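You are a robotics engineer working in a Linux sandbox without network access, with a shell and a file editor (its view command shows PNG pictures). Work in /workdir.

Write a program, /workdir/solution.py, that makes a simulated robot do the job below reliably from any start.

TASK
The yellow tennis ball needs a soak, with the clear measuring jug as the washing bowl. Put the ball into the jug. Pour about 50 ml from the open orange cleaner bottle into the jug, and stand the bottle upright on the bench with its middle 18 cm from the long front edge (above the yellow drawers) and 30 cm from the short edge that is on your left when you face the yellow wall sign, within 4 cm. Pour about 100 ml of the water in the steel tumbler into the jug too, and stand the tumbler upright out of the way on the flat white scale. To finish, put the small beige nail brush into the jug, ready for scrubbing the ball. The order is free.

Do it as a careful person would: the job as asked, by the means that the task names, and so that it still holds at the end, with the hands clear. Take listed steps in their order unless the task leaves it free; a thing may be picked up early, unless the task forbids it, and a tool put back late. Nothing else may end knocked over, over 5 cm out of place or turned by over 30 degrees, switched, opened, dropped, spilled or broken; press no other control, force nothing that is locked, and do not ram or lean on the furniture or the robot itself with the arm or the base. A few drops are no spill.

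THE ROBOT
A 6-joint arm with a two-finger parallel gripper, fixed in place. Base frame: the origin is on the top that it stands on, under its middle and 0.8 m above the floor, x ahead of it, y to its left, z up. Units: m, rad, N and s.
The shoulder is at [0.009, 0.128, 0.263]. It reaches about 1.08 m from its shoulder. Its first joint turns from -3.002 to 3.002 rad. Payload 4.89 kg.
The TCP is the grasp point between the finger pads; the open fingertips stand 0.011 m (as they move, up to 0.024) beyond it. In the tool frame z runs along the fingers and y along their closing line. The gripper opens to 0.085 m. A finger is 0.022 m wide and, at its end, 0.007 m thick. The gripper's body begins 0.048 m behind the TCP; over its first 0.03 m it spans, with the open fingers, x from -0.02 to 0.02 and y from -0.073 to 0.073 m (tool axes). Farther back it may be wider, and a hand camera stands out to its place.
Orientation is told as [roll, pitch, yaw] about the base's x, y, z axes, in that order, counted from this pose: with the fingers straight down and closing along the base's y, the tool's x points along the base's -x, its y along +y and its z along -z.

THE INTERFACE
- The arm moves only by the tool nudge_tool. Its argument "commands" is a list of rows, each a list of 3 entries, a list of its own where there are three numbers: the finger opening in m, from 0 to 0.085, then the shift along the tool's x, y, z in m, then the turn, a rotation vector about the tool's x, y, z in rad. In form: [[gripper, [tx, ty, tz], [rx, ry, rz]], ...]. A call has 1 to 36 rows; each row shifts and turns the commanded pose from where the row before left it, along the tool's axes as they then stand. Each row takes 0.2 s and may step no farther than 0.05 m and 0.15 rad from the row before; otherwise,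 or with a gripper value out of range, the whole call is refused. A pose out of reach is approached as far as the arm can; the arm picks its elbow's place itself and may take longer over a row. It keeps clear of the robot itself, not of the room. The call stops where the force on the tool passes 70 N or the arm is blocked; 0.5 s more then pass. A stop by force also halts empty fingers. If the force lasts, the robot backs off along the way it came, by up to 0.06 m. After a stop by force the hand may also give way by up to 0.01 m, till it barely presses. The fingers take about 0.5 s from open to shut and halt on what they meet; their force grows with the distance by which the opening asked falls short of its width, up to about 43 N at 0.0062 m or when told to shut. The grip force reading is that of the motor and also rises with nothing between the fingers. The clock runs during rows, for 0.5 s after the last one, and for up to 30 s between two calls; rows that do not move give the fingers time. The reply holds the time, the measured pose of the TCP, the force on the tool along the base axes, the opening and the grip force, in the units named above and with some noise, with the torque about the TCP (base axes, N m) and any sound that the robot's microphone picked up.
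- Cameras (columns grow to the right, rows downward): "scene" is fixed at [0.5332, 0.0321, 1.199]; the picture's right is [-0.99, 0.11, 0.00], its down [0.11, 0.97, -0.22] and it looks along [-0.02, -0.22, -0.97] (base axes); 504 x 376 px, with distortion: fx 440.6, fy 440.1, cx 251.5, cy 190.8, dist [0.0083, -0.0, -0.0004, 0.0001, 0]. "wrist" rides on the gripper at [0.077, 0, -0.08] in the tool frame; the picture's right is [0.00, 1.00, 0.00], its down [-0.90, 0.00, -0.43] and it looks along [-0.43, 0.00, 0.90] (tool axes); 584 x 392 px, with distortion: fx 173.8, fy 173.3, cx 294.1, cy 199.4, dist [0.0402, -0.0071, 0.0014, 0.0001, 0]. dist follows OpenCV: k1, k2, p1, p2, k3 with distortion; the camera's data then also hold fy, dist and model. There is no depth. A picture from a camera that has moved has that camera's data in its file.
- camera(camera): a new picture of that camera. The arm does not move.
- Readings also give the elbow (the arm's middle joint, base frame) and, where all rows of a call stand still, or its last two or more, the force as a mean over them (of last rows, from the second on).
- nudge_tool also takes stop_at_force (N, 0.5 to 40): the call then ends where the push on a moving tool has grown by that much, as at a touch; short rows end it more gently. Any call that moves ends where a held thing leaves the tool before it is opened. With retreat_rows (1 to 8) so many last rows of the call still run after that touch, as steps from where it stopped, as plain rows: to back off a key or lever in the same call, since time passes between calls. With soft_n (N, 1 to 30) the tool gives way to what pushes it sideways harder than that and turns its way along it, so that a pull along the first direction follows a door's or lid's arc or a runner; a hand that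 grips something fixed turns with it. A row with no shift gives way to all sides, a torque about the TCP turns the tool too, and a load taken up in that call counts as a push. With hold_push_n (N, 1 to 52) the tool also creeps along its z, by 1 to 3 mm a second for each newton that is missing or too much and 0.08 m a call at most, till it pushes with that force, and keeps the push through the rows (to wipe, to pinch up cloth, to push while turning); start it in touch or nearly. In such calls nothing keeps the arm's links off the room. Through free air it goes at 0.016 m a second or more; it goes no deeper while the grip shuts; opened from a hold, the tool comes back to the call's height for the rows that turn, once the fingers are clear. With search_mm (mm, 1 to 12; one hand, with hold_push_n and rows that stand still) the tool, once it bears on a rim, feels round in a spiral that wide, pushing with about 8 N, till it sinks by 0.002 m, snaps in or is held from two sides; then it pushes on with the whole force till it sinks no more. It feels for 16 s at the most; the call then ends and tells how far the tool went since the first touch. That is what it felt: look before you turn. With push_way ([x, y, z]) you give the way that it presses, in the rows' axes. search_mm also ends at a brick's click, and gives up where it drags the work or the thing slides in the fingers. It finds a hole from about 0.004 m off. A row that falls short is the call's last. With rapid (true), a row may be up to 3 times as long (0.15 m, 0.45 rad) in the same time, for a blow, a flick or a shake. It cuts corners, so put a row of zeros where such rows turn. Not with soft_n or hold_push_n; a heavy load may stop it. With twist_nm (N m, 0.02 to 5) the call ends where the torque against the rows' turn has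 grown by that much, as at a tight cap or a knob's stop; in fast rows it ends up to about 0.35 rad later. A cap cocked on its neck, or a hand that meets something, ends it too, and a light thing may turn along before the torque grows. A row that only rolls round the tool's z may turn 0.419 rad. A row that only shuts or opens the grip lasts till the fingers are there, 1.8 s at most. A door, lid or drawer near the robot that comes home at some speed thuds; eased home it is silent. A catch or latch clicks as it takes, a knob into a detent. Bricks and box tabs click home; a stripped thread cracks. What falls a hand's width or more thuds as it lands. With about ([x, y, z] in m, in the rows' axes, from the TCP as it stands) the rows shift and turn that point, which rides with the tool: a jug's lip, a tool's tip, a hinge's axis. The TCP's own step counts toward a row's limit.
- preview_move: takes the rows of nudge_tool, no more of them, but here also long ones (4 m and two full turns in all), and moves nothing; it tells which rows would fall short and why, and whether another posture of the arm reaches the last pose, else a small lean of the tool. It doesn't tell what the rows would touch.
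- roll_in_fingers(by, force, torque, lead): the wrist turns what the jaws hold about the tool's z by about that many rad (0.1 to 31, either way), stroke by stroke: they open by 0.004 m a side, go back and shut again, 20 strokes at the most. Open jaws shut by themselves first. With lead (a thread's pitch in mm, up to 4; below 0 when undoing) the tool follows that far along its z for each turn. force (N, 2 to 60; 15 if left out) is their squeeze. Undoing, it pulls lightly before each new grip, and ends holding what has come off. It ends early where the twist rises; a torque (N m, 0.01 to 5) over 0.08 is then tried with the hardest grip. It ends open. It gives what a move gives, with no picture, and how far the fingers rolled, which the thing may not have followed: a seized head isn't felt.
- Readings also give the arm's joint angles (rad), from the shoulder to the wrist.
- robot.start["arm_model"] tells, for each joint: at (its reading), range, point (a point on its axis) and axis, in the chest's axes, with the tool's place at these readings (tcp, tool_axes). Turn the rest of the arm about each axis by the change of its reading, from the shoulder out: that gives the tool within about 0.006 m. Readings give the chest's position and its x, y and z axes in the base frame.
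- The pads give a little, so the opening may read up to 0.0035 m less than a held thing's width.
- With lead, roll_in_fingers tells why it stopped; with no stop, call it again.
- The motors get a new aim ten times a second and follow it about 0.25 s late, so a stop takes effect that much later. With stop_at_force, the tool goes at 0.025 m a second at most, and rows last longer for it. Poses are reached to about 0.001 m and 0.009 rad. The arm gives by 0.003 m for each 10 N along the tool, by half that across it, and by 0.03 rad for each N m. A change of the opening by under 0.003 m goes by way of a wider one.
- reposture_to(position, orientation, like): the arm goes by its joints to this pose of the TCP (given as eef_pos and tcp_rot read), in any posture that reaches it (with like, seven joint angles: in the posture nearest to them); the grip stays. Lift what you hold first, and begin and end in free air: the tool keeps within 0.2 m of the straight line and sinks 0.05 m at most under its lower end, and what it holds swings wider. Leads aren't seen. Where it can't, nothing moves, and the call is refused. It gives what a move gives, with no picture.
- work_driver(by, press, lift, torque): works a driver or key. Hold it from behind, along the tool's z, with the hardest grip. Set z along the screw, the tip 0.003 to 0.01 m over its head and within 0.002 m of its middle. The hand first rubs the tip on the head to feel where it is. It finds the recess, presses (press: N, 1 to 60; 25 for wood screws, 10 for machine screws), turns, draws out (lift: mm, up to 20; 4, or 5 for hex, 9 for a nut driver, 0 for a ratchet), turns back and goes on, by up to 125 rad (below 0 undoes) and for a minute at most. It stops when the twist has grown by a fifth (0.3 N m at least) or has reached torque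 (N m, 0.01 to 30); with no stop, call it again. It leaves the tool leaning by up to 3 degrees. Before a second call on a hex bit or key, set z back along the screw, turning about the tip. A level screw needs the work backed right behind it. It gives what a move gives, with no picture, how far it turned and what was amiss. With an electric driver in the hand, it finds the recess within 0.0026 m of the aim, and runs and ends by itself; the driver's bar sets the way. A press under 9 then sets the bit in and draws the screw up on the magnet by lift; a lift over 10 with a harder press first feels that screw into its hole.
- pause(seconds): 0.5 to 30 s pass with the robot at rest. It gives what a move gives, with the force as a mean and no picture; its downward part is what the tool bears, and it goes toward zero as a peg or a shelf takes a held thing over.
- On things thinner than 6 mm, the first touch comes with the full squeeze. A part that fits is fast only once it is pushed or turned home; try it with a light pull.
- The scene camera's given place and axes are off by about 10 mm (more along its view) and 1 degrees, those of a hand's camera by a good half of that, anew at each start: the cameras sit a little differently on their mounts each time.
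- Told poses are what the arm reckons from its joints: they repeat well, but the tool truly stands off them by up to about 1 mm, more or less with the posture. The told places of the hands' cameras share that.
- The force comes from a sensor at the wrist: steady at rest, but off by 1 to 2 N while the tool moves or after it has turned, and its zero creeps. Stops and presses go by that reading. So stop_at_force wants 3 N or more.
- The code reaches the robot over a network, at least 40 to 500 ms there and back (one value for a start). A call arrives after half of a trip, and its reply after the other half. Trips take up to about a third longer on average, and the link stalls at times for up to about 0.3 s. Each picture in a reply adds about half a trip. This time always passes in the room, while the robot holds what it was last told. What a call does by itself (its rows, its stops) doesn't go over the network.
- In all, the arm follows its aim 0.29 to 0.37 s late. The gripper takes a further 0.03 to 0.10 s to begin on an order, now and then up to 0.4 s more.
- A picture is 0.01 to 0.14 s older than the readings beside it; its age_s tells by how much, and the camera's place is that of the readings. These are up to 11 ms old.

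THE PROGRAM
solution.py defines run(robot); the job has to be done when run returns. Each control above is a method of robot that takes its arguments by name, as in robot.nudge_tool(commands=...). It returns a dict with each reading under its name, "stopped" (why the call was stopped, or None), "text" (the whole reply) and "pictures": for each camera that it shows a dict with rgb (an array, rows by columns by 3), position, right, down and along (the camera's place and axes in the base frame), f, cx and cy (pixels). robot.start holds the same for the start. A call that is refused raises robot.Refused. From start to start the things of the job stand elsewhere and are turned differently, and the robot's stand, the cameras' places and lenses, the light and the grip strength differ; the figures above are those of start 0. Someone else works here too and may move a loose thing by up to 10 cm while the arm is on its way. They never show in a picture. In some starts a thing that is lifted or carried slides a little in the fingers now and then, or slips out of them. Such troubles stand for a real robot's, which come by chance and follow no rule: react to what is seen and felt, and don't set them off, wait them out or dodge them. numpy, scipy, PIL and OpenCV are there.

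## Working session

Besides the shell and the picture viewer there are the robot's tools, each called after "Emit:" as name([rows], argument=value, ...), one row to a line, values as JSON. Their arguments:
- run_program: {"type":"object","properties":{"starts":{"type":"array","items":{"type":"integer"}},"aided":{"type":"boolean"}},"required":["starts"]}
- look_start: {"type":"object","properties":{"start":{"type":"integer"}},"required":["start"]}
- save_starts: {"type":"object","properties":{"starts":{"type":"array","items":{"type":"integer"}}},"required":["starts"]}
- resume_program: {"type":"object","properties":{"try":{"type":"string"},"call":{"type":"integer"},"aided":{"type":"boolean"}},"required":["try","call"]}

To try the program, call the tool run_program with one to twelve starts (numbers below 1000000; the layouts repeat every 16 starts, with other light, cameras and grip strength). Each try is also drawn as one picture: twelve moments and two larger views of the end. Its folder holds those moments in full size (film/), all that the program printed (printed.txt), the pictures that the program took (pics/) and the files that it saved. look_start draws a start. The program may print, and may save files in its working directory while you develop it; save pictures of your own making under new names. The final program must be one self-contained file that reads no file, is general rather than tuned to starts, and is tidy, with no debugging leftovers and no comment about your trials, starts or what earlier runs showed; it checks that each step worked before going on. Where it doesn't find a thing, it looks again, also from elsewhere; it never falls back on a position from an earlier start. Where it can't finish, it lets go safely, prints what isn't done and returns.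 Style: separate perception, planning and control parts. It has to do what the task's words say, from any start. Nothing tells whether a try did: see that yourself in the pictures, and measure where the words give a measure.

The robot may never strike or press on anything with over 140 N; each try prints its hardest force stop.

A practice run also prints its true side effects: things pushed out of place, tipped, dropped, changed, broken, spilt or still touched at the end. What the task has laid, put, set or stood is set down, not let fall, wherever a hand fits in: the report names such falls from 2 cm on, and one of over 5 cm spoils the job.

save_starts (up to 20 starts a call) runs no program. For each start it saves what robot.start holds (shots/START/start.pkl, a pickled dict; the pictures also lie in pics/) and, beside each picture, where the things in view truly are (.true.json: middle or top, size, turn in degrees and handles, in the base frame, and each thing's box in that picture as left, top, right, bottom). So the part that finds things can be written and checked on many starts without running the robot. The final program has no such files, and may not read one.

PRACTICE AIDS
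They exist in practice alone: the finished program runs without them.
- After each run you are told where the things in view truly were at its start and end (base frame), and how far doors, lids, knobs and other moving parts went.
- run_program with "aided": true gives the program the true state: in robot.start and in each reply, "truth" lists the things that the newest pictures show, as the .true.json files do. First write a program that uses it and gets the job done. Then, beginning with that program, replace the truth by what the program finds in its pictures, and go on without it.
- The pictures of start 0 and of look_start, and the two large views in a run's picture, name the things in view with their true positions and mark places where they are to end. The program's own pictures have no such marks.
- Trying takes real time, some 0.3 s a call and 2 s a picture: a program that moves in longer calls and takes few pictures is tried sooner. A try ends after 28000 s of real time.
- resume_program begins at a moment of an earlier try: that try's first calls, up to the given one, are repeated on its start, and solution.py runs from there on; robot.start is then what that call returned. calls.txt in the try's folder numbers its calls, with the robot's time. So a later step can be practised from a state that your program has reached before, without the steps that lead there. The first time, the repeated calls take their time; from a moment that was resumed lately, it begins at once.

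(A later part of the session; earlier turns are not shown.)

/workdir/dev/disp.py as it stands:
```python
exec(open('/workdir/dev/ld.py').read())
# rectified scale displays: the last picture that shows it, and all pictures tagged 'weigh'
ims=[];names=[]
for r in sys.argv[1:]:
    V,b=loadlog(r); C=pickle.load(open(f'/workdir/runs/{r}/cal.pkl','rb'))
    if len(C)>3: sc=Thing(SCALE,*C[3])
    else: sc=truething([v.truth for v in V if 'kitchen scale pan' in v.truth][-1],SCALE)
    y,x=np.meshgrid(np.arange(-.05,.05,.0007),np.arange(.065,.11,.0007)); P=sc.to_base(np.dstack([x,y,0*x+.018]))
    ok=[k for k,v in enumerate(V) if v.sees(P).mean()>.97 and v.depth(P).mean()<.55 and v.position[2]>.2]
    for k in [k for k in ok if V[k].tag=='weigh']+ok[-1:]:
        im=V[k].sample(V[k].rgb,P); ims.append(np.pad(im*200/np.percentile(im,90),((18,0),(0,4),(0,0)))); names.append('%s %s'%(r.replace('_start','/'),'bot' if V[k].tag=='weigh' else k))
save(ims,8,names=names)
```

Emit:
run_program(starts=[148,149,150,151,152,153,154,155,156,157])

```text
start 148: the program ran to its end; ended at 566 s after 295 calls; force stops 0; side effects: none; picture: runs/055_start148/film.png
truly, at the start (base frame, m): tennis ball middle [0.591, 0.075, 0.033], turned 47.0 degrees; measuring jug middle [0.77, -0.035, 0.073], turned 90.0 degrees; cleaner bottle middle [0.593, -0.068, 0.124], turned 17.0 degrees; cleaning bench top top [0.58, -0.24, 0.0], turned 90.0 degrees; steel tumbler middle [0.476, -0.078, 0.053], turned 102.0 degrees; kitchen scale pan top [0.4, -0.518, 0.018], turned -180.0 degrees; nail brush middle [0.269, 0.066, 0.017], turned -52.0 degrees; short two and a half kilo dumbbell middle [0.28, -0.26, 0.059], turned -180.0 degrees; kitchen scale tare button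 middle [0.345, -0.414, 0.019], slid to -0.0 (shut 0.0, open 0.002); kitchen scale middle [0.4, -0.5, 0.009], turned -180.0 degrees
truly, at the end (base frame, m): tennis ball middle [0.758, -0.06, 0.037], turned 47.0 degrees; measuring jug middle [0.77, -0.035, 0.073], turned 90.0 degrees; cleaner bottle middle [0.983, -0.041, 0.124], turned -124.0 degrees; cleaning bench top top [0.58, -0.24, 0.0], turned 90.0 degrees; steel tumbler middle [0.403, -0.515, 0.071], turned 114.0 degrees; kitchen scale pan top [0.4, -0.518, 0.018], turned -180.0 degrees; nail brush middle [0.775, -0.046, 0.081], turned -50.0 degrees; spray bottle trigger middle [0.72, -0.483, 0.225], turned to -0.0 degrees (shut 0.0, open 20.0); kitchen scale tare button middle [0.345, -0.414, 0.019], slid to -0.0 (shut 0.0, open 0.002); short five kilo dumbbell middle [0.52, -0.26, 0.073], turned -180.0 degrees; kitchen scale middle [0.4, -0.5, 0.009], turned -180.0 degrees; short two and a half kilo dumbbell middle [0.28, -0.26, 0.059], turned -180.0 degrees; surface spray bottle middle [0.72, -0.52, 0.135], turned -90.0 degrees
truly, parts that move: kitchen scale tare button slides from 0 (shut) to 2 (open) mm: -0 at the start, -0 to -0 on the way, -0 at the end; dial turns from 0 (shut) to 355 (open) degrees: 0 at the start, 0 to 0 on the way, 0 at the end; bench wipes pack lid turns from 0 (shut) to 150 (open) degrees: -0 at the start, -0 to -0 on the way, -0 at the end; spray bottle trigger turns from 0 (shut) to 20 (open) degrees: -0 at the start, -0 to -0 on the way, -0 at the end; middle bench drawer slides from 0 (shut) to 360 (open) mm: 0 at the start, 0 to 0 on the way, 0 at the end; left bench drawer slides from 0 (shut) to 360 (open) mm: 0 at the start, 0 to 0 on the way, 0 at the end; right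 bench drawer slides from 0 (shut) to 360 (open) mm: 0 at the start, 0 to 0 on the way, 0 at the end
Poured about 49 ml of cleaner, as gauged.
Poured about 99 ml of water, as gauged.
The job is done.

start 149: the program ran to its end; ended at 661 s after 349 calls; force stops 0; side effects: none; picture: runs/055_start149/film.png
truly, at the start (base frame, m): tennis ball middle [0.812, 0.104, 0.033], turned -92.0 degrees; measuring jug middle [0.77, -0.035, 0.073], turned 90.0 degrees; cleaner bottle middle [0.583, -0.069, 0.124], turned 118.0 degrees; cleaning bench top top [0.58, -0.24, 0.0], turned 90.0 degrees; steel tumbler middle [0.429, 0.036, 0.053], turned 85.0 degrees; kitchen scale pan top [0.4, -0.518, 0.018], turned -180.0 degrees; nail brush middle [0.276, 0.051, 0.017], turned 47.0 degrees; spray bottle trigger middle [0.72, -0.483, 0.225], turned to -0.0 degrees (shut 0.0, open 20.0); short five kilo dumbbell middle [0.52, -0.26, 0.073], turned -180.0 degrees; kitchen scale tare button middle [0.345, -0.414, 0.019], slid to -0.0 (shut 0.0, open 0.002); kitchen scale middle [0.4, -0.5, 0.009], turned -180.0 degrees; short two and a half kilo dumbbell middle [0.28, -0.26, 0.059], turned -180.0 degrees; surface spray bottle middle [0.72, -0.52, 0.135], turned -90.0 degrees
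truly, at the end (base frame, m): tennis ball middle [0.761, -0.062, 0.037], turned -71.0 degrees; measuring jug middle [0.77, -0.035, 0.073], turned 90.0 degrees; cleaner bottle middle [0.977, -0.045, 0.124], turned -125.0 degrees; cleaning bench top top [0.58, -0.24, 0.0], turned 90.0 degrees; steel tumbler middle [0.402, -0.515, 0.071], turned -115.0 degrees; kitchen scale pan top [0.4, -0.518, 0.018], turned -180.0 degrees; nail brush middle [0.768, -0.045, 0.084], turned 58.0 degrees; kitchen scale tare button middle [0.345, -0.414, 0.019], slid to -0.0 (shut 0.0, open 0.002); kitchen scale middle [0.4, -0.5, 0.009], turned -180.0 degrees; short two and a half kilo dumbbell middle [0.28, -0.26, 0.059], turned -180.0 degrees; short five kilo dumbbell middle [0.52, -0.26, 0.073], turned -180.0 degrees; dial middle [0.08, -0.53, 0.048], turned to 0.0 degrees (shut 0.0, open 355.0)
truly, parts that move: spray bottle trigger turns from 0 (shut) to 20 (open) degrees: -0 at the start, -0 to -0 on the way, -0 at the end; kitchen scale tare button slides from 0 (shut) to 2 (open) mm: -0 at the start, -0 to -0 on the way, -0 at the end; dial turns from 0 (shut) to 355 (open) degrees: 0 at the start, 0 to 0 on the way, 0 at the end; bench wipes pack lid turns from 0 (shut) to 150 (open) degrees: -0 at the start, -0 to -0 on the way, -0 at the end; left bench drawer slides from 0 (shut) to 360 (open) mm: 0 at the start, 0 to 0 on the way, 0 at the end; middle bench drawer slides from 0 (shut) to 360 (open) mm: 0 at the start, 0 to 0 on the way, 0 at the end; right bench drawer slides from 0 (shut) to 360 (open) mm: 0 at the start, 0 to 0 on the way, 0 at the end
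Trying again, since the cleaner does not show in the bottle.
Poured about 46 ml of cleaner, as gauged.
Poured about 96 ml of water, as gauged.
The job is done.

start 150: the program ran to its end; ended at 668 s after 368 calls; force stops 0; side effects: none; picture: runs/055_start150/film.png
truly, at the start (base frame, m): tennis ball middle [0.599, 0.073, 0.033], turned -124.0 degrees; measuring jug middle [0.77, -0.035, 0.073], turned 90.0 degrees; cleaner bottle middle [0.588, -0.053, 0.124], turned -149.0 degrees; cleaning bench top top [0.58, -0.24, 0.0], turned 90.0 degrees; steel tumbler middle [0.458, -0.071, 0.053], turned 80.0 degrees; kitchen scale pan top [0.4, -0.518, 0.018], turned -180.0 degrees; nail brush middle [0.433, 0.113, 0.017], turned -153.0 degrees; short five kilo dumbbell middle [0.52, -0.26, 0.073], turned -180.0 degrees; short two and a half kilo dumbbell middle [0.28, -0.26, 0.059], turned -180.0 degrees; spray bottle trigger middle [0.72, -0.483, 0.225], turned to -0.0 degrees (shut 0.0, open 20.0); kitchen scale tare button middle [0.345, -0.414, 0.019], slid to -0.0 (shut 0.0, open 0.002)
truly, at the end (base frame, m): tennis ball middle [0.768, -0.05, 0.037], turned -124.0 degrees; measuring jug middle [0.77, -0.035, 0.073], turned 90.0 degrees; cleaner bottle middle [0.975, -0.043, 0.124], turned 62.0 degrees; cleaning bench top top [0.58, -0.24, 0.0], turned 90.0 degrees; steel tumbler middle [0.401, -0.515, 0.071], turned 80.0 degrees; kitchen scale pan top [0.4, -0.518, 0.018], turned -180.0 degrees; nail brush middle [0.769, -0.05, 0.087], turned -150.0 degrees; spray bottle trigger middle [0.72, -0.483, 0.225], turned to -0.0 degrees (shut 0.0, open 20.0); kitchen scale tare button middle [0.345, -0.414, 0.019],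 slid to -0.0 (shut 0.0, open 0.002); short five kilo dumbbell middle [0.52, -0.26, 0.073], turned -180.0 degrees; kitchen scale middle [0.4, -0.5, 0.009], turned -180.0 degrees; short two and a half kilo dumbbell middle [0.28, -0.26, 0.059], turned -180.0 degrees; surface spray bottle middle [0.72, -0.52, 0.135], turned -90.0 degrees
truly, parts that move: spray bottle trigger turns from 0 (shut) to 20 (open) degrees: -0 at the start, -0 to -0 on the way, -0 at the end; kitchen scale tare button slides from 0 (shut) to 2 (open) mm: -0 at the start, -0 to -0 on the way, -0 at the end; bench wipes pack lid turns from 0 (shut) to 150 (open) degrees: -0 at the start, -0 to -0 on the way, -0 at the end; dial turns from 0 (shut) to 355 (open) degrees: 0 at the start, 0 to 0 on the way, 0 at the end; middle bench drawer slides from 0 (shut) to 360 (open) mm: 0 at the start, 0 to 0 on the way, 0 at the end; left bench drawer slides from 0 (shut) to 360 (open) mm: 0 at the start, 0 to 0 on the way, 0 at the end; right bench drawer slides from 0 (shut) to 360 (open) mm: 0 at the start, 0 to 0 on the way, 0 at the end
Trying again, since the bottle does not show where it was.
Poured about 50 ml of cleaner, as gauged.
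Poured about 93 ml of water, as gauged.
Trying again, since the brush does not show where it was.
The job is done.

start 151: the program ran to its end; ended at 709 s after 341 calls; force stops 0; side effects: none; picture: runs/055_start151/film.png
truly, at the start (base frame, m): tennis ball middle [0.618, 0.057, 0.033], turned 105.0 degrees; measuring jug middle [0.776, -0.036, 0.073], turned -76.0 degrees; cleaner bottle middle [0.584, -0.083, 0.124], turned -177.0 degrees; cleaning bench top top [0.58, -0.24, 0.0], turned 90.0 degrees; steel tumbler middle [0.33, -0.041, 0.053], turned -42.0 degrees; kitchen scale pan top [0.4, -0.518, 0.018], turned -180.0 degrees; nail brush middle [0.474, -0.046, 0.017], turned 125.0 degrees; spray bottle trigger middle [0.72, -0.483, 0.225], turned to -0.0 degrees (shut 0.0, open 20.0); short five kilo dumbbell middle [0.52, -0.26, 0.073], turned -180.0 degrees; kitchen scale tare button middle [0.345, -0.414, 0.019], slid to -0.0 (shut 0.0, open 0.002); kitchen scale middle [0.4, -0.5, 0.009], turned -180.0 degrees; short two and a half kilo dumbbell middle [0.28, -0.26, 0.059], turned -180.0 degrees; surface spray bottle middle [0.72, -0.52, 0.135], turned -90.0 degrees
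truly, at the end (base frame, m): tennis ball middle [0.773, -0.021, 0.037], turned 105.0 degrees; measuring jug middle [0.776, -0.036, 0.073], turned -76.0 degrees; cleaner bottle middle [0.979, -0.042, 0.124], turned 60.0 degrees; cleaning bench top top [0.58, -0.24, 0.0], turned 90.0 degrees; steel tumbler middle [0.401, -0.514, 0.071], turned 77.0 degrees; kitchen scale pan top [0.4, -0.518, 0.018], turned -180.0 degrees; nail brush middle [0.77, -0.025, 0.087], turned 60.0 degrees; kitchen scale tare button middle [0.345, -0.414, 0.019], slid to -0.0 (shut 0.0, open 0.002); kitchen scale middle [0.4, -0.5, 0.009], turned -180.0 degrees; short two and a half kilo dumbbell middle [0.28, -0.26, 0.059], turned -180.0 degrees; dial middle [0.08, -0.53, 0.048], turned to 0.0 degrees (shut 0.0, open 355.0); short five kilo dumbbell middle [0.52, -0.26, 0.073], turned -180.0 degrees; kitchen timer middle [0.08, -0.53, 0.017], turned -180.0 degrees
truly, parts that move: spray bottle trigger turns from 0 (shut) to 20 (open) degrees: -0 at the start, -0 to -0 on the way, -0 at the end; kitchen scale tare button slides from 0 (shut) to 2 (open) mm: -0 at the start, -0 to -0 on the way, -0 at the end; bench wipes pack lid turns from 0 (shut) to 150 (open) degrees: -0 at the start, -0 to -0 on the way, -0 at the end; dial turns from 0 (shut) to 355 (open) degrees: 0 at the start, 0 to 0 on the way, 0 at the end
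Poured about 48 ml of cleaner, as gauged.
Poured about 98 ml of water, as gauged.
Trying again, since the jug does not show where it was.
The job is done.

start 152: the program ran to its end; ended at 503 s after 265 calls; force stops 0; side effects: none; picture: runs/055_start152/film.png
truly, at the start (base frame, m): tennis ball middle [0.544, 0.101, 0.033], turned -47.0 degrees; measuring jug middle [0.72, -0.035, 0.073], turned 90.0 degrees; cleaner bottle middle [0.546, -0.091, 0.124], turned 106.0 degrees; cleaning bench top top [0.53, -0.24, 0.0], turned 90.0 degrees; steel tumbler middle [0.442, -0.05, 0.053], turned 162.0 degrees; kitchen scale pan top [0.35, -0.518, 0.018], turned -180.0 degrees; nail brush middle [0.256, 0.049, 0.017], turned -88.0 degrees; spray bottle trigger middle [0.67, -0.483, 0.225], turned to -0.0 degrees (shut 0.0, open 20.0); short five kilo dumbbell middle [0.47, -0.26, 0.073], turned -180.0 degrees; kitchen scale tare button middle [0.295, -0.414, 0.019], slid to -0.0 (shut 0.0, open 0.002); kitchen scale middle [0.35, -0.5, 0.009], turned -180.0 degrees; short two and a half kilo dumbbell middle [0.23, -0.26, 0.059], turned -180.0 degrees; surface spray bottle middle [0.67, -0.52, 0.135], turned -90.0 degrees
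truly, at the end (base frame, m): tennis ball middle [0.719, -0.066, 0.037], turned -34.0 degrees; measuring jug middle [0.72, -0.035, 0.073], turned 90.0 degrees; cleaner bottle middle [0.927, -0.043, 0.124], turned 75.0 degrees; cleaning bench top top [0.53, -0.24, 0.0], turned 90.0 degrees; steel tumbler middle [0.351, -0.514, 0.071], turned 162.0 degrees; kitchen scale pan top [0.35, -0.518, 0.018], turned -180.0 degrees; nail brush middle [0.72, -0.047, 0.084], turned -91.0 degrees; spray bottle trigger middle [0.67, -0.483, 0.225], turned to -0.0 degrees (shut 0.0, open 20.0); kitchen scale tare button middle [0.295, -0.414, 0.019], slid to -0.0 (shut 0.0, open 0.002); short five kilo dumbbell middle [0.47, -0.26, 0.073], turned -180.0 degrees; kitchen scale middle [0.35, -0.5, 0.009], turned -180.0 degrees; short two and a half kilo dumbbell middle [0.23, -0.26, 0.059], turned -180.0 degrees; surface spray bottle middle [0.67, -0.52, 0.135], turned -90.0 degrees
truly, parts that move: spray bottle trigger turns from 0 (shut) to 20 (open) degrees: -0 at the start, -0 to -0 on the way, -0 at the end; kitchen scale tare button slides from 0 (shut) to 2 (open) mm: -0 at the start, -0 to -0 on the way, -0 at the end; dial turns from 0 (shut) to 355 (open) degrees: 0 at the start, 0 to 0 on the way, 0 at the end; right bench drawer slides from 0 (shut) to 360 (open) mm: 0 at the start, 0 to 0 on the way, 0 at the end; middle bench drawer slides from 0 (shut) to 360 (open) mm: 0 at the start, 0 to 0 on the way, 0 at the end; bench wipes pack lid turns from 0 (shut) to 150 (open) degrees: -0 at the start, -0 to -0 on the way, -0 at the end
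Poured about 46 ml of cleaner, as gauged.
Poured about 96 ml of water, as gauged.
The job is done.

start 153: the program ran to its end; ended at 1080 s after 539 calls; force stops 0; side effects: none; picture: runs/055_start153/film.png
truly, at the start (base frame, m): tennis ball middle [0.528, 0.101, 0.033], turned 157.0 degrees; measuring jug middle [0.77, -0.035, 0.073], turned 90.0 degrees; cleaner bottle middle [0.6, -0.08, 0.124], turned 90.0 degrees; cleaning bench top top [0.58, -0.24, 0.0], turned 90.0 degrees; steel tumbler middle [0.279, 0.051, 0.053], turned 126.0 degrees; kitchen scale pan top [0.4, -0.518, 0.018], turned -180.0 degrees; nail brush middle [0.506, -0.028, 0.017], turned -143.0 degrees; spray bottle trigger middle [0.72, -0.483, 0.225], turned to -0.0 degrees (shut 0.0, open 20.0); short five kilo dumbbell middle [0.52, -0.26, 0.073], turned -180.0 degrees
truly, at the end (base frame, m): tennis ball middle [0.769, -0.049, 0.037], turned 157.0 degrees; measuring jug middle [0.77, -0.035, 0.073], turned 90.0 degrees; cleaner bottle middle [0.977, -0.042, 0.124], turned -115.0 degrees; cleaning bench top top [0.58, -0.24, 0.0], turned 90.0 degrees; steel tumbler middle [0.402, -0.515, 0.071], turned -175.0 degrees; kitchen scale pan top [0.4, -0.518, 0.018], turned -180.0 degrees; nail brush middle [0.769, -0.05, 0.087], turned -140.0 degrees; kitchen scale tare button middle [0.345, -0.414, 0.019], slid to -0.0 (shut 0.0, open 0.002); kitchen scale middle [0.4, -0.5, 0.009], turned -180.0 degrees; short two and a half kilo dumbbell middle [0.28, -0.26, 0.059], turned -180.0 degrees; dial middle [0.08, -0.53, 0.048], turned to 0.0 degrees (shut 0.0, open 355.0); short five kilo dumbbell middle [0.52, -0.26, 0.073], turned -180.0 degrees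; kitchen timer middle [0.08, -0.53, 0.017], turned -180.0 degrees
truly, parts that move: spray bottle trigger turns from 0 (shut) to 20 (open) degrees: -0 at the start, -0 to -0 on the way, -0 at the end; kitchen scale tare button slides from 0 (shut) to 2 (open) mm: -0 at the start, -0 to -0 on the way, -0 at the end; dial turns from 0 (shut) to 355 (open) degrees: 0 at the start, 0 to 0 on the way, 0 at the end; bench wipes pack lid turns from 0 (shut) to 150 (open) degrees: -0 at the start, -0 to -0 on the way, -0 at the end
Trying again, since the cleaner does not show in the bottle.
Trying again, since the cleaner does not show in the bottle.
Trying again, since the bottle does not show where it was.
Poured about 47 ml of cleaner, as gauged.
Poured about 94 ml of water, as gauged.
The job is done.

start 154: the program ran to its end; ended at 911 s after 491 calls; force stops 0; side effects: none; picture: runs/055_start154/film.png
truly, at the start (base frame, m): tennis ball middle [0.601, 0.072, 0.033], turned -172.0 degrees; measuring jug middle [0.72, -0.035, 0.073], turned 90.0 degrees; cleaner bottle middle [0.55, -0.08, 0.124], turned 90.0 degrees; cleaning bench top top [0.53, -0.24, 0.0], turned 90.0 degrees; steel tumbler middle [0.344, 0.062, 0.053], turned 74.0 degrees; kitchen scale pan top [0.35, -0.518, 0.018], turned -180.0 degrees; nail brush middle [0.457, -0.098, 0.017], turned -86.0 degrees; short five kilo dumbbell middle [0.47, -0.26, 0.073], turned -180.0 degrees; spray bottle trigger middle [0.67, -0.483, 0.225], turned to -0.0 degrees (shut 0.0, open 20.0); drawn wet wipe middle [0.693, -0.226, 0.013], its own corners [[0.71, -0.233, 0.0], [0.684, -0.197, 0.001], [0.708, -0.276, 0.002], [0.747, -0.239, 0.0]], 19% lying open
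truly, at the end (base frame, m): tennis ball middle [0.72, -0.049, 0.037], turned -172.0 degrees; measuring jug middle [0.72, -0.035, 0.073], turned 90.0 degrees; cleaner bottle middle [0.925, -0.041, 0.124], turned -105.0 degrees; cleaning bench top top [0.53, -0.24, 0.0], turned 90.0 degrees; steel tumbler middle [0.351, -0.514, 0.071], turned -156.0 degrees; kitchen scale pan top [0.35, -0.518, 0.018], turned -180.0 degrees; nail brush middle [0.72, -0.05, 0.087], turned -90.0 degrees; kitchen scale tare button middle [0.295, -0.414, 0.019], slid to -0.0 (shut 0.0, open 0.002); kitchen scale middle [0.35, -0.5, 0.009], turned -180.0 degrees; short two and a half kilo dumbbell middle [0.23, -0.26, 0.059], turned -180.0 degrees; dial middle [0.03, -0.53, 0.048], turned to 0.0 degrees (shut 0.0, open 355.0); spray bottle trigger middle [0.67, -0.483, 0.225], turned to -0.0 degrees (shut 0.0, open 20.0); short five kilo dumbbell middle [0.47, -0.26, 0.073], turned -180.0 degrees; kitchen timer middle [0.03, -0.53, 0.017], turned -180.0 degrees
truly, parts that move: spray bottle trigger turns from 0 (shut) to 20 (open) degrees: -0 at the start, -0 to -0 on the way, -0 at the end; kitchen scale tare button slides from 0 (shut) to 2 (open) mm: -0 at the start, -0 to -0 on the way, -0 at the end; middle bench drawer slides from 0 (shut) to 360 (open) mm: 0 at the start, 0 to 0 on the way, 0 at the end; left bench drawer slides from 0 (shut) to 360 (open) mm: 0 at the start, 0 to 0 on the way, 0 at the end; right bench drawer slides from 0 (shut) to 360 (open) mm: 0 at the start, 0 to 0 on the way, 0 at the end; dial turns from 0 (shut) to 355 (open) degrees: 0 at the start, 0 to 0 on the way, 0 at the end
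Trying again, since the cleaner does not show in the bottle.
Trying again, since the cleaner does not show in the bottle.
Trying again, since the cleaner does not show in the bottle.
Poured about 49 ml of cleaner, as reckoned from the tilt alone.
Poured about 101 ml of water, as gauged.
The job is done.

start 155: the program ran to its end; ended at 740 s after 373 calls; force stops 0; side effects: none; picture: runs/055_start155/film.png
truly, at the start (base frame, m): tennis ball middle [0.782, 0.11, 0.033], turned 16.0 degrees; measuring jug middle [0.771, -0.055, 0.073], turned 32.0 degrees; cleaner bottle middle [0.585, -0.08, 0.124], turned 104.0 degrees; cleaning bench top top [0.58, -0.24, 0.0], turned 90.0 degrees; steel tumbler middle [0.375, 0.047, 0.053], turned 173.0 degrees; kitchen scale pan top [0.4, -0.518, 0.018], turned -180.0 degrees; nail brush middle [0.601, 0.063, 0.017], turned 174.0 degrees; spray bottle trigger middle [0.72, -0.483, 0.225], turned to -0.0 degrees (shut 0.0, open 20.0); short five kilo dumbbell middle [0.52, -0.26, 0.073], turned -180.0 degrees; kitchen scale tare button middle [0.345, -0.414, 0.019], slid to -0.0 (shut 0.0, open 0.002); surface spray bottle middle [0.72, -0.52, 0.135], turned -90.0 degrees; kitchen scale middle [0.4, -0.5, 0.009], turned -180.0 degrees; short two and a half kilo dumbbell middle [0.28, -0.26, 0.059], turned -180.0 degrees
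truly, at the end (base frame, m): tennis ball middle [0.758, -0.062, 0.037], turned 16.0 degrees; measuring jug middle [0.771, -0.055, 0.073], turned 32.0 degrees; cleaner bottle middle [0.976, -0.043, 0.124], turned 65.0 degrees; cleaning bench top top [0.58, -0.24, 0.0], turned 90.0 degrees; steel tumbler middle [0.401, -0.516, 0.071], turned -45.0 degrees; kitchen scale pan top [0.4, -0.518, 0.018], turned -180.0 degrees; nail brush middle [0.759, -0.065, 0.087], turned 170.0 degrees; kitchen scale tare button middle [0.345, -0.414, 0.019], slid to -0.0 (shut 0.0, open 0.002); kitchen scale middle [0.4, -0.5, 0.009], turned -180.0 degrees; short two and a half kilo dumbbell middle [0.28, -0.26, 0.059], turned -180.0 degrees; spray bottle trigger middle [0.72, -0.483, 0.225], turned to -0.0 degrees (shut 0.0, open 20.0); short five kilo dumbbell middle [0.52, -0.26, 0.073], turned -180.0 degrees; dial middle [0.08, -0.53, 0.048], turned to 0.0 degrees (shut 0.0, open 355.0)
truly, parts that move: spray bottle trigger turns from 0 (shut) to 20 (open) degrees: -0 at the start, -0 to -0 on the way, -0 at the end; kitchen scale tare button slides from 0 (shut) to 2 (open) mm: -0 at the start, -0 to -0 on the way, -0 at the end; dial turns from 0 (shut) to 355 (open) degrees: 0 at the start, 0 to 0 on the way, 0 at the end; bench wipes pack lid turns from 0 (shut) to 150 (open) degrees: -0 at the start, -0 to -0 on the way, -0 at the end; middle bench drawer slides from 0 (shut) to 360 (open) mm: 0 at the start, 0 to 0 on the way, 0 at the end; left bench drawer slides from 0 (shut) to 360 (open) mm: 0 at the start, 0 to 0 on the way, 0 at the end; right bench drawer slides from 0 (shut) to 360 (open) mm: 0 at the start, 0 to 0 on the way, 0 at the end
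Trying again, since the jug does not show where it was.
Trying again, since the bottle has slid in the fingers.
Poured about 46 ml of cleaner, as gauged.
Poured about 97 ml of water, as gauged.
The job is done.

start 156: the program ran to its end; ended at 715 s after 323 calls; force stops 0; side effects: none; picture: runs/055_start156/film.png
truly, at the start (base frame, m): tennis ball middle [0.581, 0.077, 0.033], turned 50.0 degrees; measuring jug middle [0.77, -0.035, 0.073], turned 90.0 degrees; cleaner bottle middle [0.6, -0.08, 0.124], turned 90.0 degrees; cleaning bench top top [0.58, -0.24, 0.0], turned 90.0 degrees; steel tumbler middle [0.406, -0.015, 0.053], turned -149.0 degrees; kitchen scale pan top [0.4, -0.518, 0.018], turned -180.0 degrees; nail brush middle [0.513, -0.047, 0.017], turned -77.0 degrees; short five kilo dumbbell middle [0.52, -0.26, 0.073], turned -180.0 degrees; spray bottle trigger middle [0.72, -0.483, 0.225], turned to -0.0 degrees (shut 0.0, open 20.0); short two and a half kilo dumbbell middle [0.28, -0.26, 0.059], turned -180.0 degrees; drawn wet wipe middle [0.743, -0.226, 0.013], its own corners [[0.76, -0.233, 0.0], [0.734, -0.197, 0.001], [0.758, -0.276, 0.002], [0.797, -0.239, 0.0]], 19% lying open
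truly, at the end (base frame, m): tennis ball middle [0.77, -0.051, 0.037], turned 50.0 degrees; measuring jug middle [0.77, -0.035, 0.073], turned 90.0 degrees; cleaner bottle middle [0.978, -0.042, 0.124], turned -115.0 degrees; cleaning bench top top [0.58, -0.24, 0.0], turned 90.0 degrees; steel tumbler middle [0.401, -0.515, 0.071], turned 1.0 degrees; kitchen scale pan top [0.4, -0.518, 0.018], turned -180.0 degrees; nail brush middle [0.776, -0.053, 0.087], turned -81.0 degrees; kitchen scale tare button middle [0.345, -0.414, 0.019], slid to -0.0 (shut 0.0, open 0.002); kitchen scale middle [0.4, -0.5, 0.009], turned -180.0 degrees; short two and a half kilo dumbbell middle [0.28, -0.26, 0.059], turned -180.0 degrees; spray bottle trigger middle [0.72, -0.483, 0.225], turned to -0.0 degrees (shut 0.0, open 20.0); short five kilo dumbbell middle [0.52, -0.26, 0.073], turned -180.0 degrees; dial middle [0.08, -0.53, 0.048], turned to 0.0 degrees (shut 0.0, open 355.0)
truly, parts that move: spray bottle trigger turns from 0 (shut) to 20 (open) degrees: -0 at the start, -0 to -0 on the way, -0 at the end; kitchen scale tare button slides from 0 (shut) to 2 (open) mm: -0 at the start, -0 to -0 on the way, -0 at the end; dial turns from 0 (shut) to 355 (open) degrees: 0 at the start, 0 to 0 on the way, 0 at the end; bench wipes pack lid turns from 0 (shut) to 150 (open) degrees: -0 at the start, -0 to -0 on the way, -0 at the end; middle bench drawer slides from 0 (shut) to 360 (open) mm: 0 at the start, 0 to 0 on the way, 0 at the end; left bench drawer slides from 0 (shut) to 360 (open) mm: 0 at the start, 0 to 0 on the way, 0 at the end; right bench drawer slides from 0 (shut) to 360 (open) mm: 0 at the start, 0 to 0 on the way, 0 at the end
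Poured about 57 ml of cleaner, as gauged.
Poured about 96 ml of water, as gauged.
The job is done.

start 157: the program ran to its end; ended at 1191 s after 642 calls; force stops 0; side effects: none; picture: runs/055_start157/film.png
truly, at the start (base frame, m): tennis ball middle [0.6, 0.064, 0.033], turned 138.0 degrees; measuring jug middle [0.755, -0.047, 0.073], turned -93.0 degrees; cleaner bottle middle [0.6, -0.08, 0.124], turned 90.0 degrees; cleaning bench top top [0.58, -0.24, 0.0], turned 90.0 degrees; steel tumbler middle [0.298, -0.11, 0.053], turned -107.0 degrees; kitchen scale pan top [0.4, -0.518, 0.018], turned -180.0 degrees; nail brush middle [0.43, 0.078, 0.017], turned 47.0 degrees
truly, at the end (base frame, m): tennis ball middle [0.746, -0.025, 0.037], turned 140.0 degrees; measuring jug middle [0.755, -0.047, 0.073], turned -93.0 degrees; cleaner bottle middle [0.977, -0.043, 0.124], turned 62.0 degrees; cleaning bench top top [0.58, -0.24, 0.0], turned 90.0 degrees; steel tumbler middle [0.4, -0.516, 0.071], turned -107.0 degrees; kitchen scale pan top [0.4, -0.518, 0.018], turned 180.0 degrees; nail brush middle [0.759, -0.031, 0.086], turned -14.0 degrees; kitchen scale tare button middle [0.345, -0.414, 0.019], slid to -0.0 (shut 0.0, open 0.002); kitchen scale middle [0.4, -0.5, 0.009], turned 180.0 degrees; short two and a half kilo dumbbell middle [0.28, -0.26, 0.059], turned -180.0 degrees; dial middle [0.08, -0.53, 0.048], turned to 0.0 degrees (shut 0.0, open 355.0); short five kilo dumbbell middle [0.52, -0.26, 0.073], turned -180.0 degrees; kitchen timer middle [0.08, -0.53, 0.017], turned -180.0 degrees
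truly, parts that move: kitchen scale tare button slides from 0 (shut) to 2 (open) mm: -0 at the start, -0 to -0 on the way, -0 at the end; bench wipes pack lid turns from 0 (shut) to 150 (open) degrees: -0 at the start, -0 to -0 on the way, -0 at the end; spray bottle trigger turns from 0 (shut) to 20 (open) degrees: -0 at the start, -0 to -0 on the way, -0 at the end; dial turns from 0 (shut) to 355 (open) degrees: 0 at the start, 0 to 0 on the way, 0 at the end; right bench drawer slides from 0 (shut) to 360 (open) mm: 0 at the start, 0 to 0 on the way, 0 at the end; middle bench drawer slides from 0 (shut) to 360 (open) mm: 0 at the start, 0 to 0 on the way, 0 at the end
Trying again, since the arm fell short.
Trying again, since the bottle has slid in the fingers.
Trying again, since the bottle has slid in the fingers.
Trying again, since the bottle has slid in the fingers.
Trying again, since the bottle slipped out of the fingers.
Poured about 54 ml of cleaner, as gauged.
Poured about 99 ml of water, as gauged.
Trying again, since the brush does not show where it was.
Trying again, since the brush slipped out of the fingers.
Trying again, since the hand touched something on its way to the brush.
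Trying again, since the hand touched something on its way to the brush.
Trying again, since the hand touched something on its way to the brush.
The job is done.
```

```bash
cd /workdir && cp solution.py tmp/final_055.py && rm -rf tmp/src_055 && cp -r src tmp/src_055 && python3 dev/disp2.py 055_start148 055_start149 055_start150 055_start151 055_start152 055_start153 055_start154 055_start155 055_start156 055_start157; cat dev/disp2.py | head -40
```

```text
"""scale displays of plain runs, from their saved pictures (told camera places)"""
import sys,glob,json,math,numpy as np,cv2
from PIL import Image
exec(open('/workdir/dev/ld.py').read())
def scale_of(start):
    lay=start%16
    if lay==1: return np.array([.636,-.071,0]),135*DEG
    return np.array([.35 if lay in (2,8,10) else .4,-.5,0]),90*DEG
def proj(c,P):
    R=np.array([c['right'],c['down'],c['along']]); q=(P-c['position'])@R.T
    K=np.array([[c['f'],0,c['cx']],[0,c['fy'],c['cy']],[0,0,1.]])
    return cv2.projectPoints(q.reshape(-1,3),np.zeros(3),np.zeros(3),K,np.array(c['dist'],float))[0].reshape(*P.shape[:-1],2).astype(np.float32),q[...,2]
ims=[];names=[]
for r in sys.argv[1:]:
    foot,yaw=scale_of(int(r.split('start')[1])); sc=Thing(SCALE,foot,yaw)
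    y,x=np.meshgrid(np.arange(-.06,.06,.0006),np.arange(.05,.125,.0006)); P=sc.to_base(np.dstack([x,y,0*x+.018]))
    fs=sorted(glob.glob(f'/workdir/runs/{r}/pics/*_wrist.json'),key=lambda f:int(f.split('/')[-1].split('_')[0]))
    for f in fs[::-1]:
        c=json.load(open(f)); px,d=proj(c,P)
        if d.min()>.1 and d.mean()<.55 and (px>0).all() and (px<[584,392]).all():
            im=cv2.remap(np.array(Image.open(f[:-4]+'png').convert('RGB'),np.float32),px[...,0],px[...,1],cv2.INTER_CUBIC)
            ims.append(np.pad(im*200/np.percentile(im,90),((18,0),(0,4),(0,0)))); names.append(r.replace('_start','/')); break
save(ims,6,names=names)
```

View /workdir/tmp/a.png

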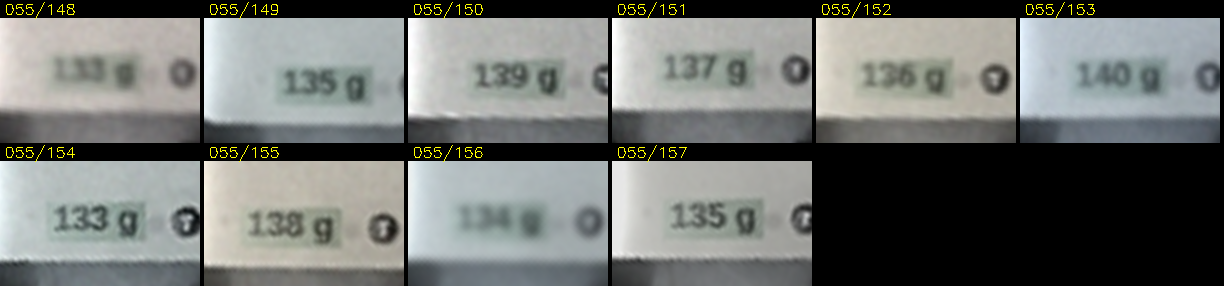

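View /workdir/runs/055_start157/film.png

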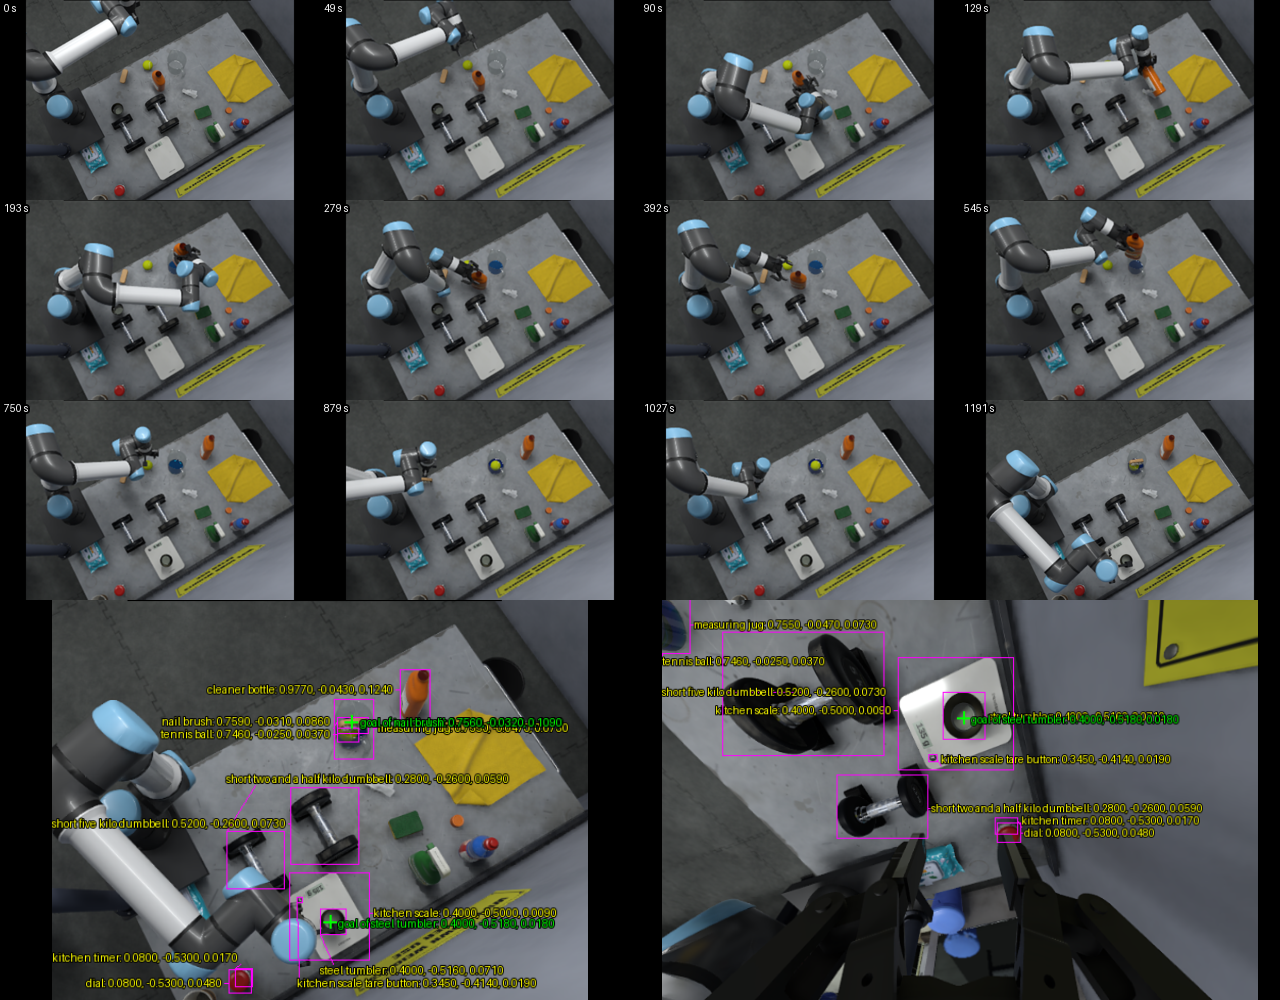

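```bash
cd /workdir && cat dev/weigh.py; echo ------; cat dev/xw.py; echo ------; cat dev/wrap.py; echo ------; cat dev/rep.sh; echo -----; cat build.sh; ls dev
```

```text
def _weigh(job):
    """dev only: the bottle on the scale, and a picture of the display"""
    sc, hand = job.scout, job.hand
    job.take(BOTTLE)
    home = sc.things[BOTTLE].foot
    job.set_down(sc.where(SCALE).to_base(SCALE_PAN), SCALE)
    d = sc.things[SCALE].to_base(np.array([0.09, 0, 0.018]))
    for v in sc._views([d + 0.36 * UP, d + 0.42 * UP, d + 0.48 * UP] + list(d + ring(.08, .45, 4)), d + ring(0.04, 0, 8)):
        mark('weigh'); hand.look(); break
    return home
------

_pour0 = Job.pour
def _pour(self, dose):
    try: _pour0(self, dose)
    except Failure as e:
        if isinstance(e, Mishap) or dose is not CLEANER: raise
        print('FAILURE', e)
    if dose is CLEANER:
        self.persist(_weigh, self)
Job.pour = _pour
------


import pickle as _pk, traceback as _tb, builtins as _bi, time as _tm
_LOG=[]; _NOTES=[]; _TAG=['']; _LAST=[None]; _CALLS=[0]; _TRUE={}
def _fmt(a):
    if isinstance(a,(float,np.floating)): return '%.3g'%a if abs(a)<100 else '%.0f'%a
    if isinstance(a,np.ndarray): return np.array2string(a,precision=1,suppress_small=True)
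    return str(a)
def note(*a): _NOTES.append('%5.1f c%d #%d '%(_LAST[0]['time'] if _LAST[0] else 0,_CALLS[0],len(_LOG)-1)+' '.join(map(_fmt,a)))
def mark(t): _TAG[0]=t
def print(*a): note('PRINT',*a); _bi.print(*a)
class _Spy:
    def __init__(s,r):
        s.r=r; s.start=r.start; s.Refused=r.Refused; s.keep(r.start)
    def keep(s,x):
        _LAST[0]={k:v for k,v in x.items() if k not in('pictures','truth','text')}
        if x.get('stopped'): note('STOPPED' if 'as was asked' not in x['stopped'] else 'touch',x['stopped'][:70],np.array(x['eef_pos'])*1000,np.array(x['wrist_force']))
        for l in x.get('text','').split('\n'):
            if l.startswith(('heard','out of reach')): note(l)
        return x
    def nudge_tool(s,**k): _CALLS[0]+=1; return s.keep(s.r.nudge_tool(**k))
    def pause(s,**k): _CALLS[0]+=1; return s.keep(s.r.pause(**k))
    def camera(s,camera):
        _CALLS[0]+=1; r=s.r.camera(camera=camera); _LOG.append((_TAG[0] or 'n%d'%len(_LOG),camera,dict(r,reading=_LAST[0],load=_JOB[0].hand.load and (_JOB[0].hand.load.kind.name,_JOB[0].hand.load.foot,_JOB[0].hand.load.axes)))); _TAG[0]=''; return r
_JOB=[]
def _after(cls,name,f):
    old=getattr(cls,name) if not isinstance(cls,dict) else cls[name]
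    def new(*a,**k):
        r=old(*a,**k); f(r,*a,**k); return r
    if isinstance(cls,dict): cls[name]=new
    else: setattr(cls,name,new)
_after(Job,'__init__',lambda r,s,robot:_JOB.append(s))
_after(globals(),'find_thing',lambda t,k,c,cells:note('found',k.name,t.foot[:2]*1000,t.yaw/DEG,t.match,len(c)))
_after(globals(),'area_in_jug',lambda a,j,c,l,z:note('area',l.__name__,a*1e4))
_after(Finder,'refine',lambda t,s,t0:len(s.views)==1 and note('watch',t.kind.name,(t.foot-t0.foot)[:2]*1000,(t.yaw-t0.yaw)/DEG,t.match))
_after(Planner,'grasp',lambda r,s,t,now:note('grasp',t.kind.name,r[0].angles/DEG,(r[0].position-t.foot)*1000))
_after(Planner,'set_down',lambda r,s,l,g,now,sup:note('set_down',r[0].angles/DEG,(r[0].to_base(l.foot)-g)*1000,'z',r[0].position[2]*1000))
_after(Job,'close_in',lambda r,s,*a:note('width',s.hand.width,s.hand.reading['grip_force']))
_after(Job,'let_run',lambda r,s,p,t:note('ran',p.heading/DEG,'aim %.2f got %.2f'%(t/DEG,s.hand.load.tilt(s.hand.axes)/DEG)))
def _tr(r,s,view=None,standing=False):
    L=s.hand.load
    if L: note('track lean %.1f tilt %.1f'%(L.upright_lean/DEG,L.tilt(s.hand.axes)/DEG),-L.foot@L.axes*1000,r,'LOST' if L.slack else '')
    _tr.last=L
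_tr.last=None
_after(Job,'track',_tr)
_run=run
def run(robot):
    t0=_tm.process_time()
    try: _run(_Spy(robot))
    except Exception: note(_tb.format_exc()); _bi.print(_tb.format_exc()[-400:])
    finally:
        note('cpu',_tm.process_time()-t0)
        _pk.dump(_LOG,open('log.pkl','wb')); open('notes.txt','w').write('\n'.join(_NOTES)+'\n')
        j=_JOB[0]; b=j.scout.bench
        if b: _pk.dump((j.hand.camera.mount_error,b.corner,b.front)+tuple((t.foot,t.yaw) for t in [j.scout.things.get(SCALE)] if t),open('cal.pkl','wb'))
_after(Account,'before_go',lambda r,s,a:note('ACCOUNT',s.dose.liquid,np.array(a),'full',s.full,'left',s.left))
_after(Account,'after_go',lambda r,s,t,a:note('ACCOUNT',s.dose.liquid,np.array(a),'tilt %.2f'%(t/DEG),'left',s.left,'surplus',s.surplus,'poured',s.poured))
_after(Job,'feel_down',lambda r,s,p:note('felt',r*1000))
------
#!/bin/sh
cd /workdir; python3 dev/disp.py "$@"; for s in "$@"; do echo == $s; grep -E "ACCOUNT|PRINT|STOPPED|heard|out of reach|LOST|Traceback" runs/$s/notes.txt | grep -v -E "PRINT (Poured|The job)" | cut -c1-140; done
-----
#!/bin/sh
cd /workdir; cat src/[a-y]_*.py "$@" > solution.py; python3 -c "import ast;ast.parse(open('solution.py').read())"
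base.py
bot.py
cam.py
ctl0.py
disp.py
disp2.py
e1.py
e2.py
e3.py
e4.py
e5.py
e6.py
e7.py
e8.py
e9.py
ed.py
fake.py
hd.py
id.py
kin.py
ld.py
leans.py
mont.py
ms.py
plot.py
rep.sh
replay.py
replay2.py
s0.py
s1.py
sheet.py
show.py
show2.py
show3.py
t_b0.py
t_b1.py
t_b2.py
t_b3.py
t_b4.py
t_br.py
t_br2.py
t_br3.py
t_br4.py
t_br5.py
t_br6.py
t_br7.py
t_dbg.py
t_dbg2.py
t_dbg3.py
t_drag.py
t_edge.py
t_el.py
t_fa.py
t_g3.py
t_g4.py
t_g5.py
t_g6.py
t_g7.py
t_g8.py
t_gauge.py
t_gauge2.py
t_h0.py
t_h1.py
t_h2.py
t_h3.py
t_h4.py
t_h5.py
t_h6.py
t_hit.py
t_i0.py
t_i1.py
t_i2.py
t_i3.py
t_i4.py
t_i5.py
t_map.py
t_mc.py
t_mc2.py
t_mc3.py
t_mc4.py
t_mouth.py
t_plan.py
t_self.py
t_sw.py
t_sw2.py
t_sw3.py
t_sw4.py
t_trk.py
t_tum.py
t_tum2.py
t_tum3.py
t_w0.py
t_w1.py
t_watch.py
weigh.py
weights.py
when.py
wrap.py
x1.py
x10.py
x11.py
x12.py
x13.py
x14.py
x15.py
x16.py
x2.py
x3.py
x4.py
x5.py
x52.py
x6.py
x7.py
x8.py
x9.py
xw.py
```

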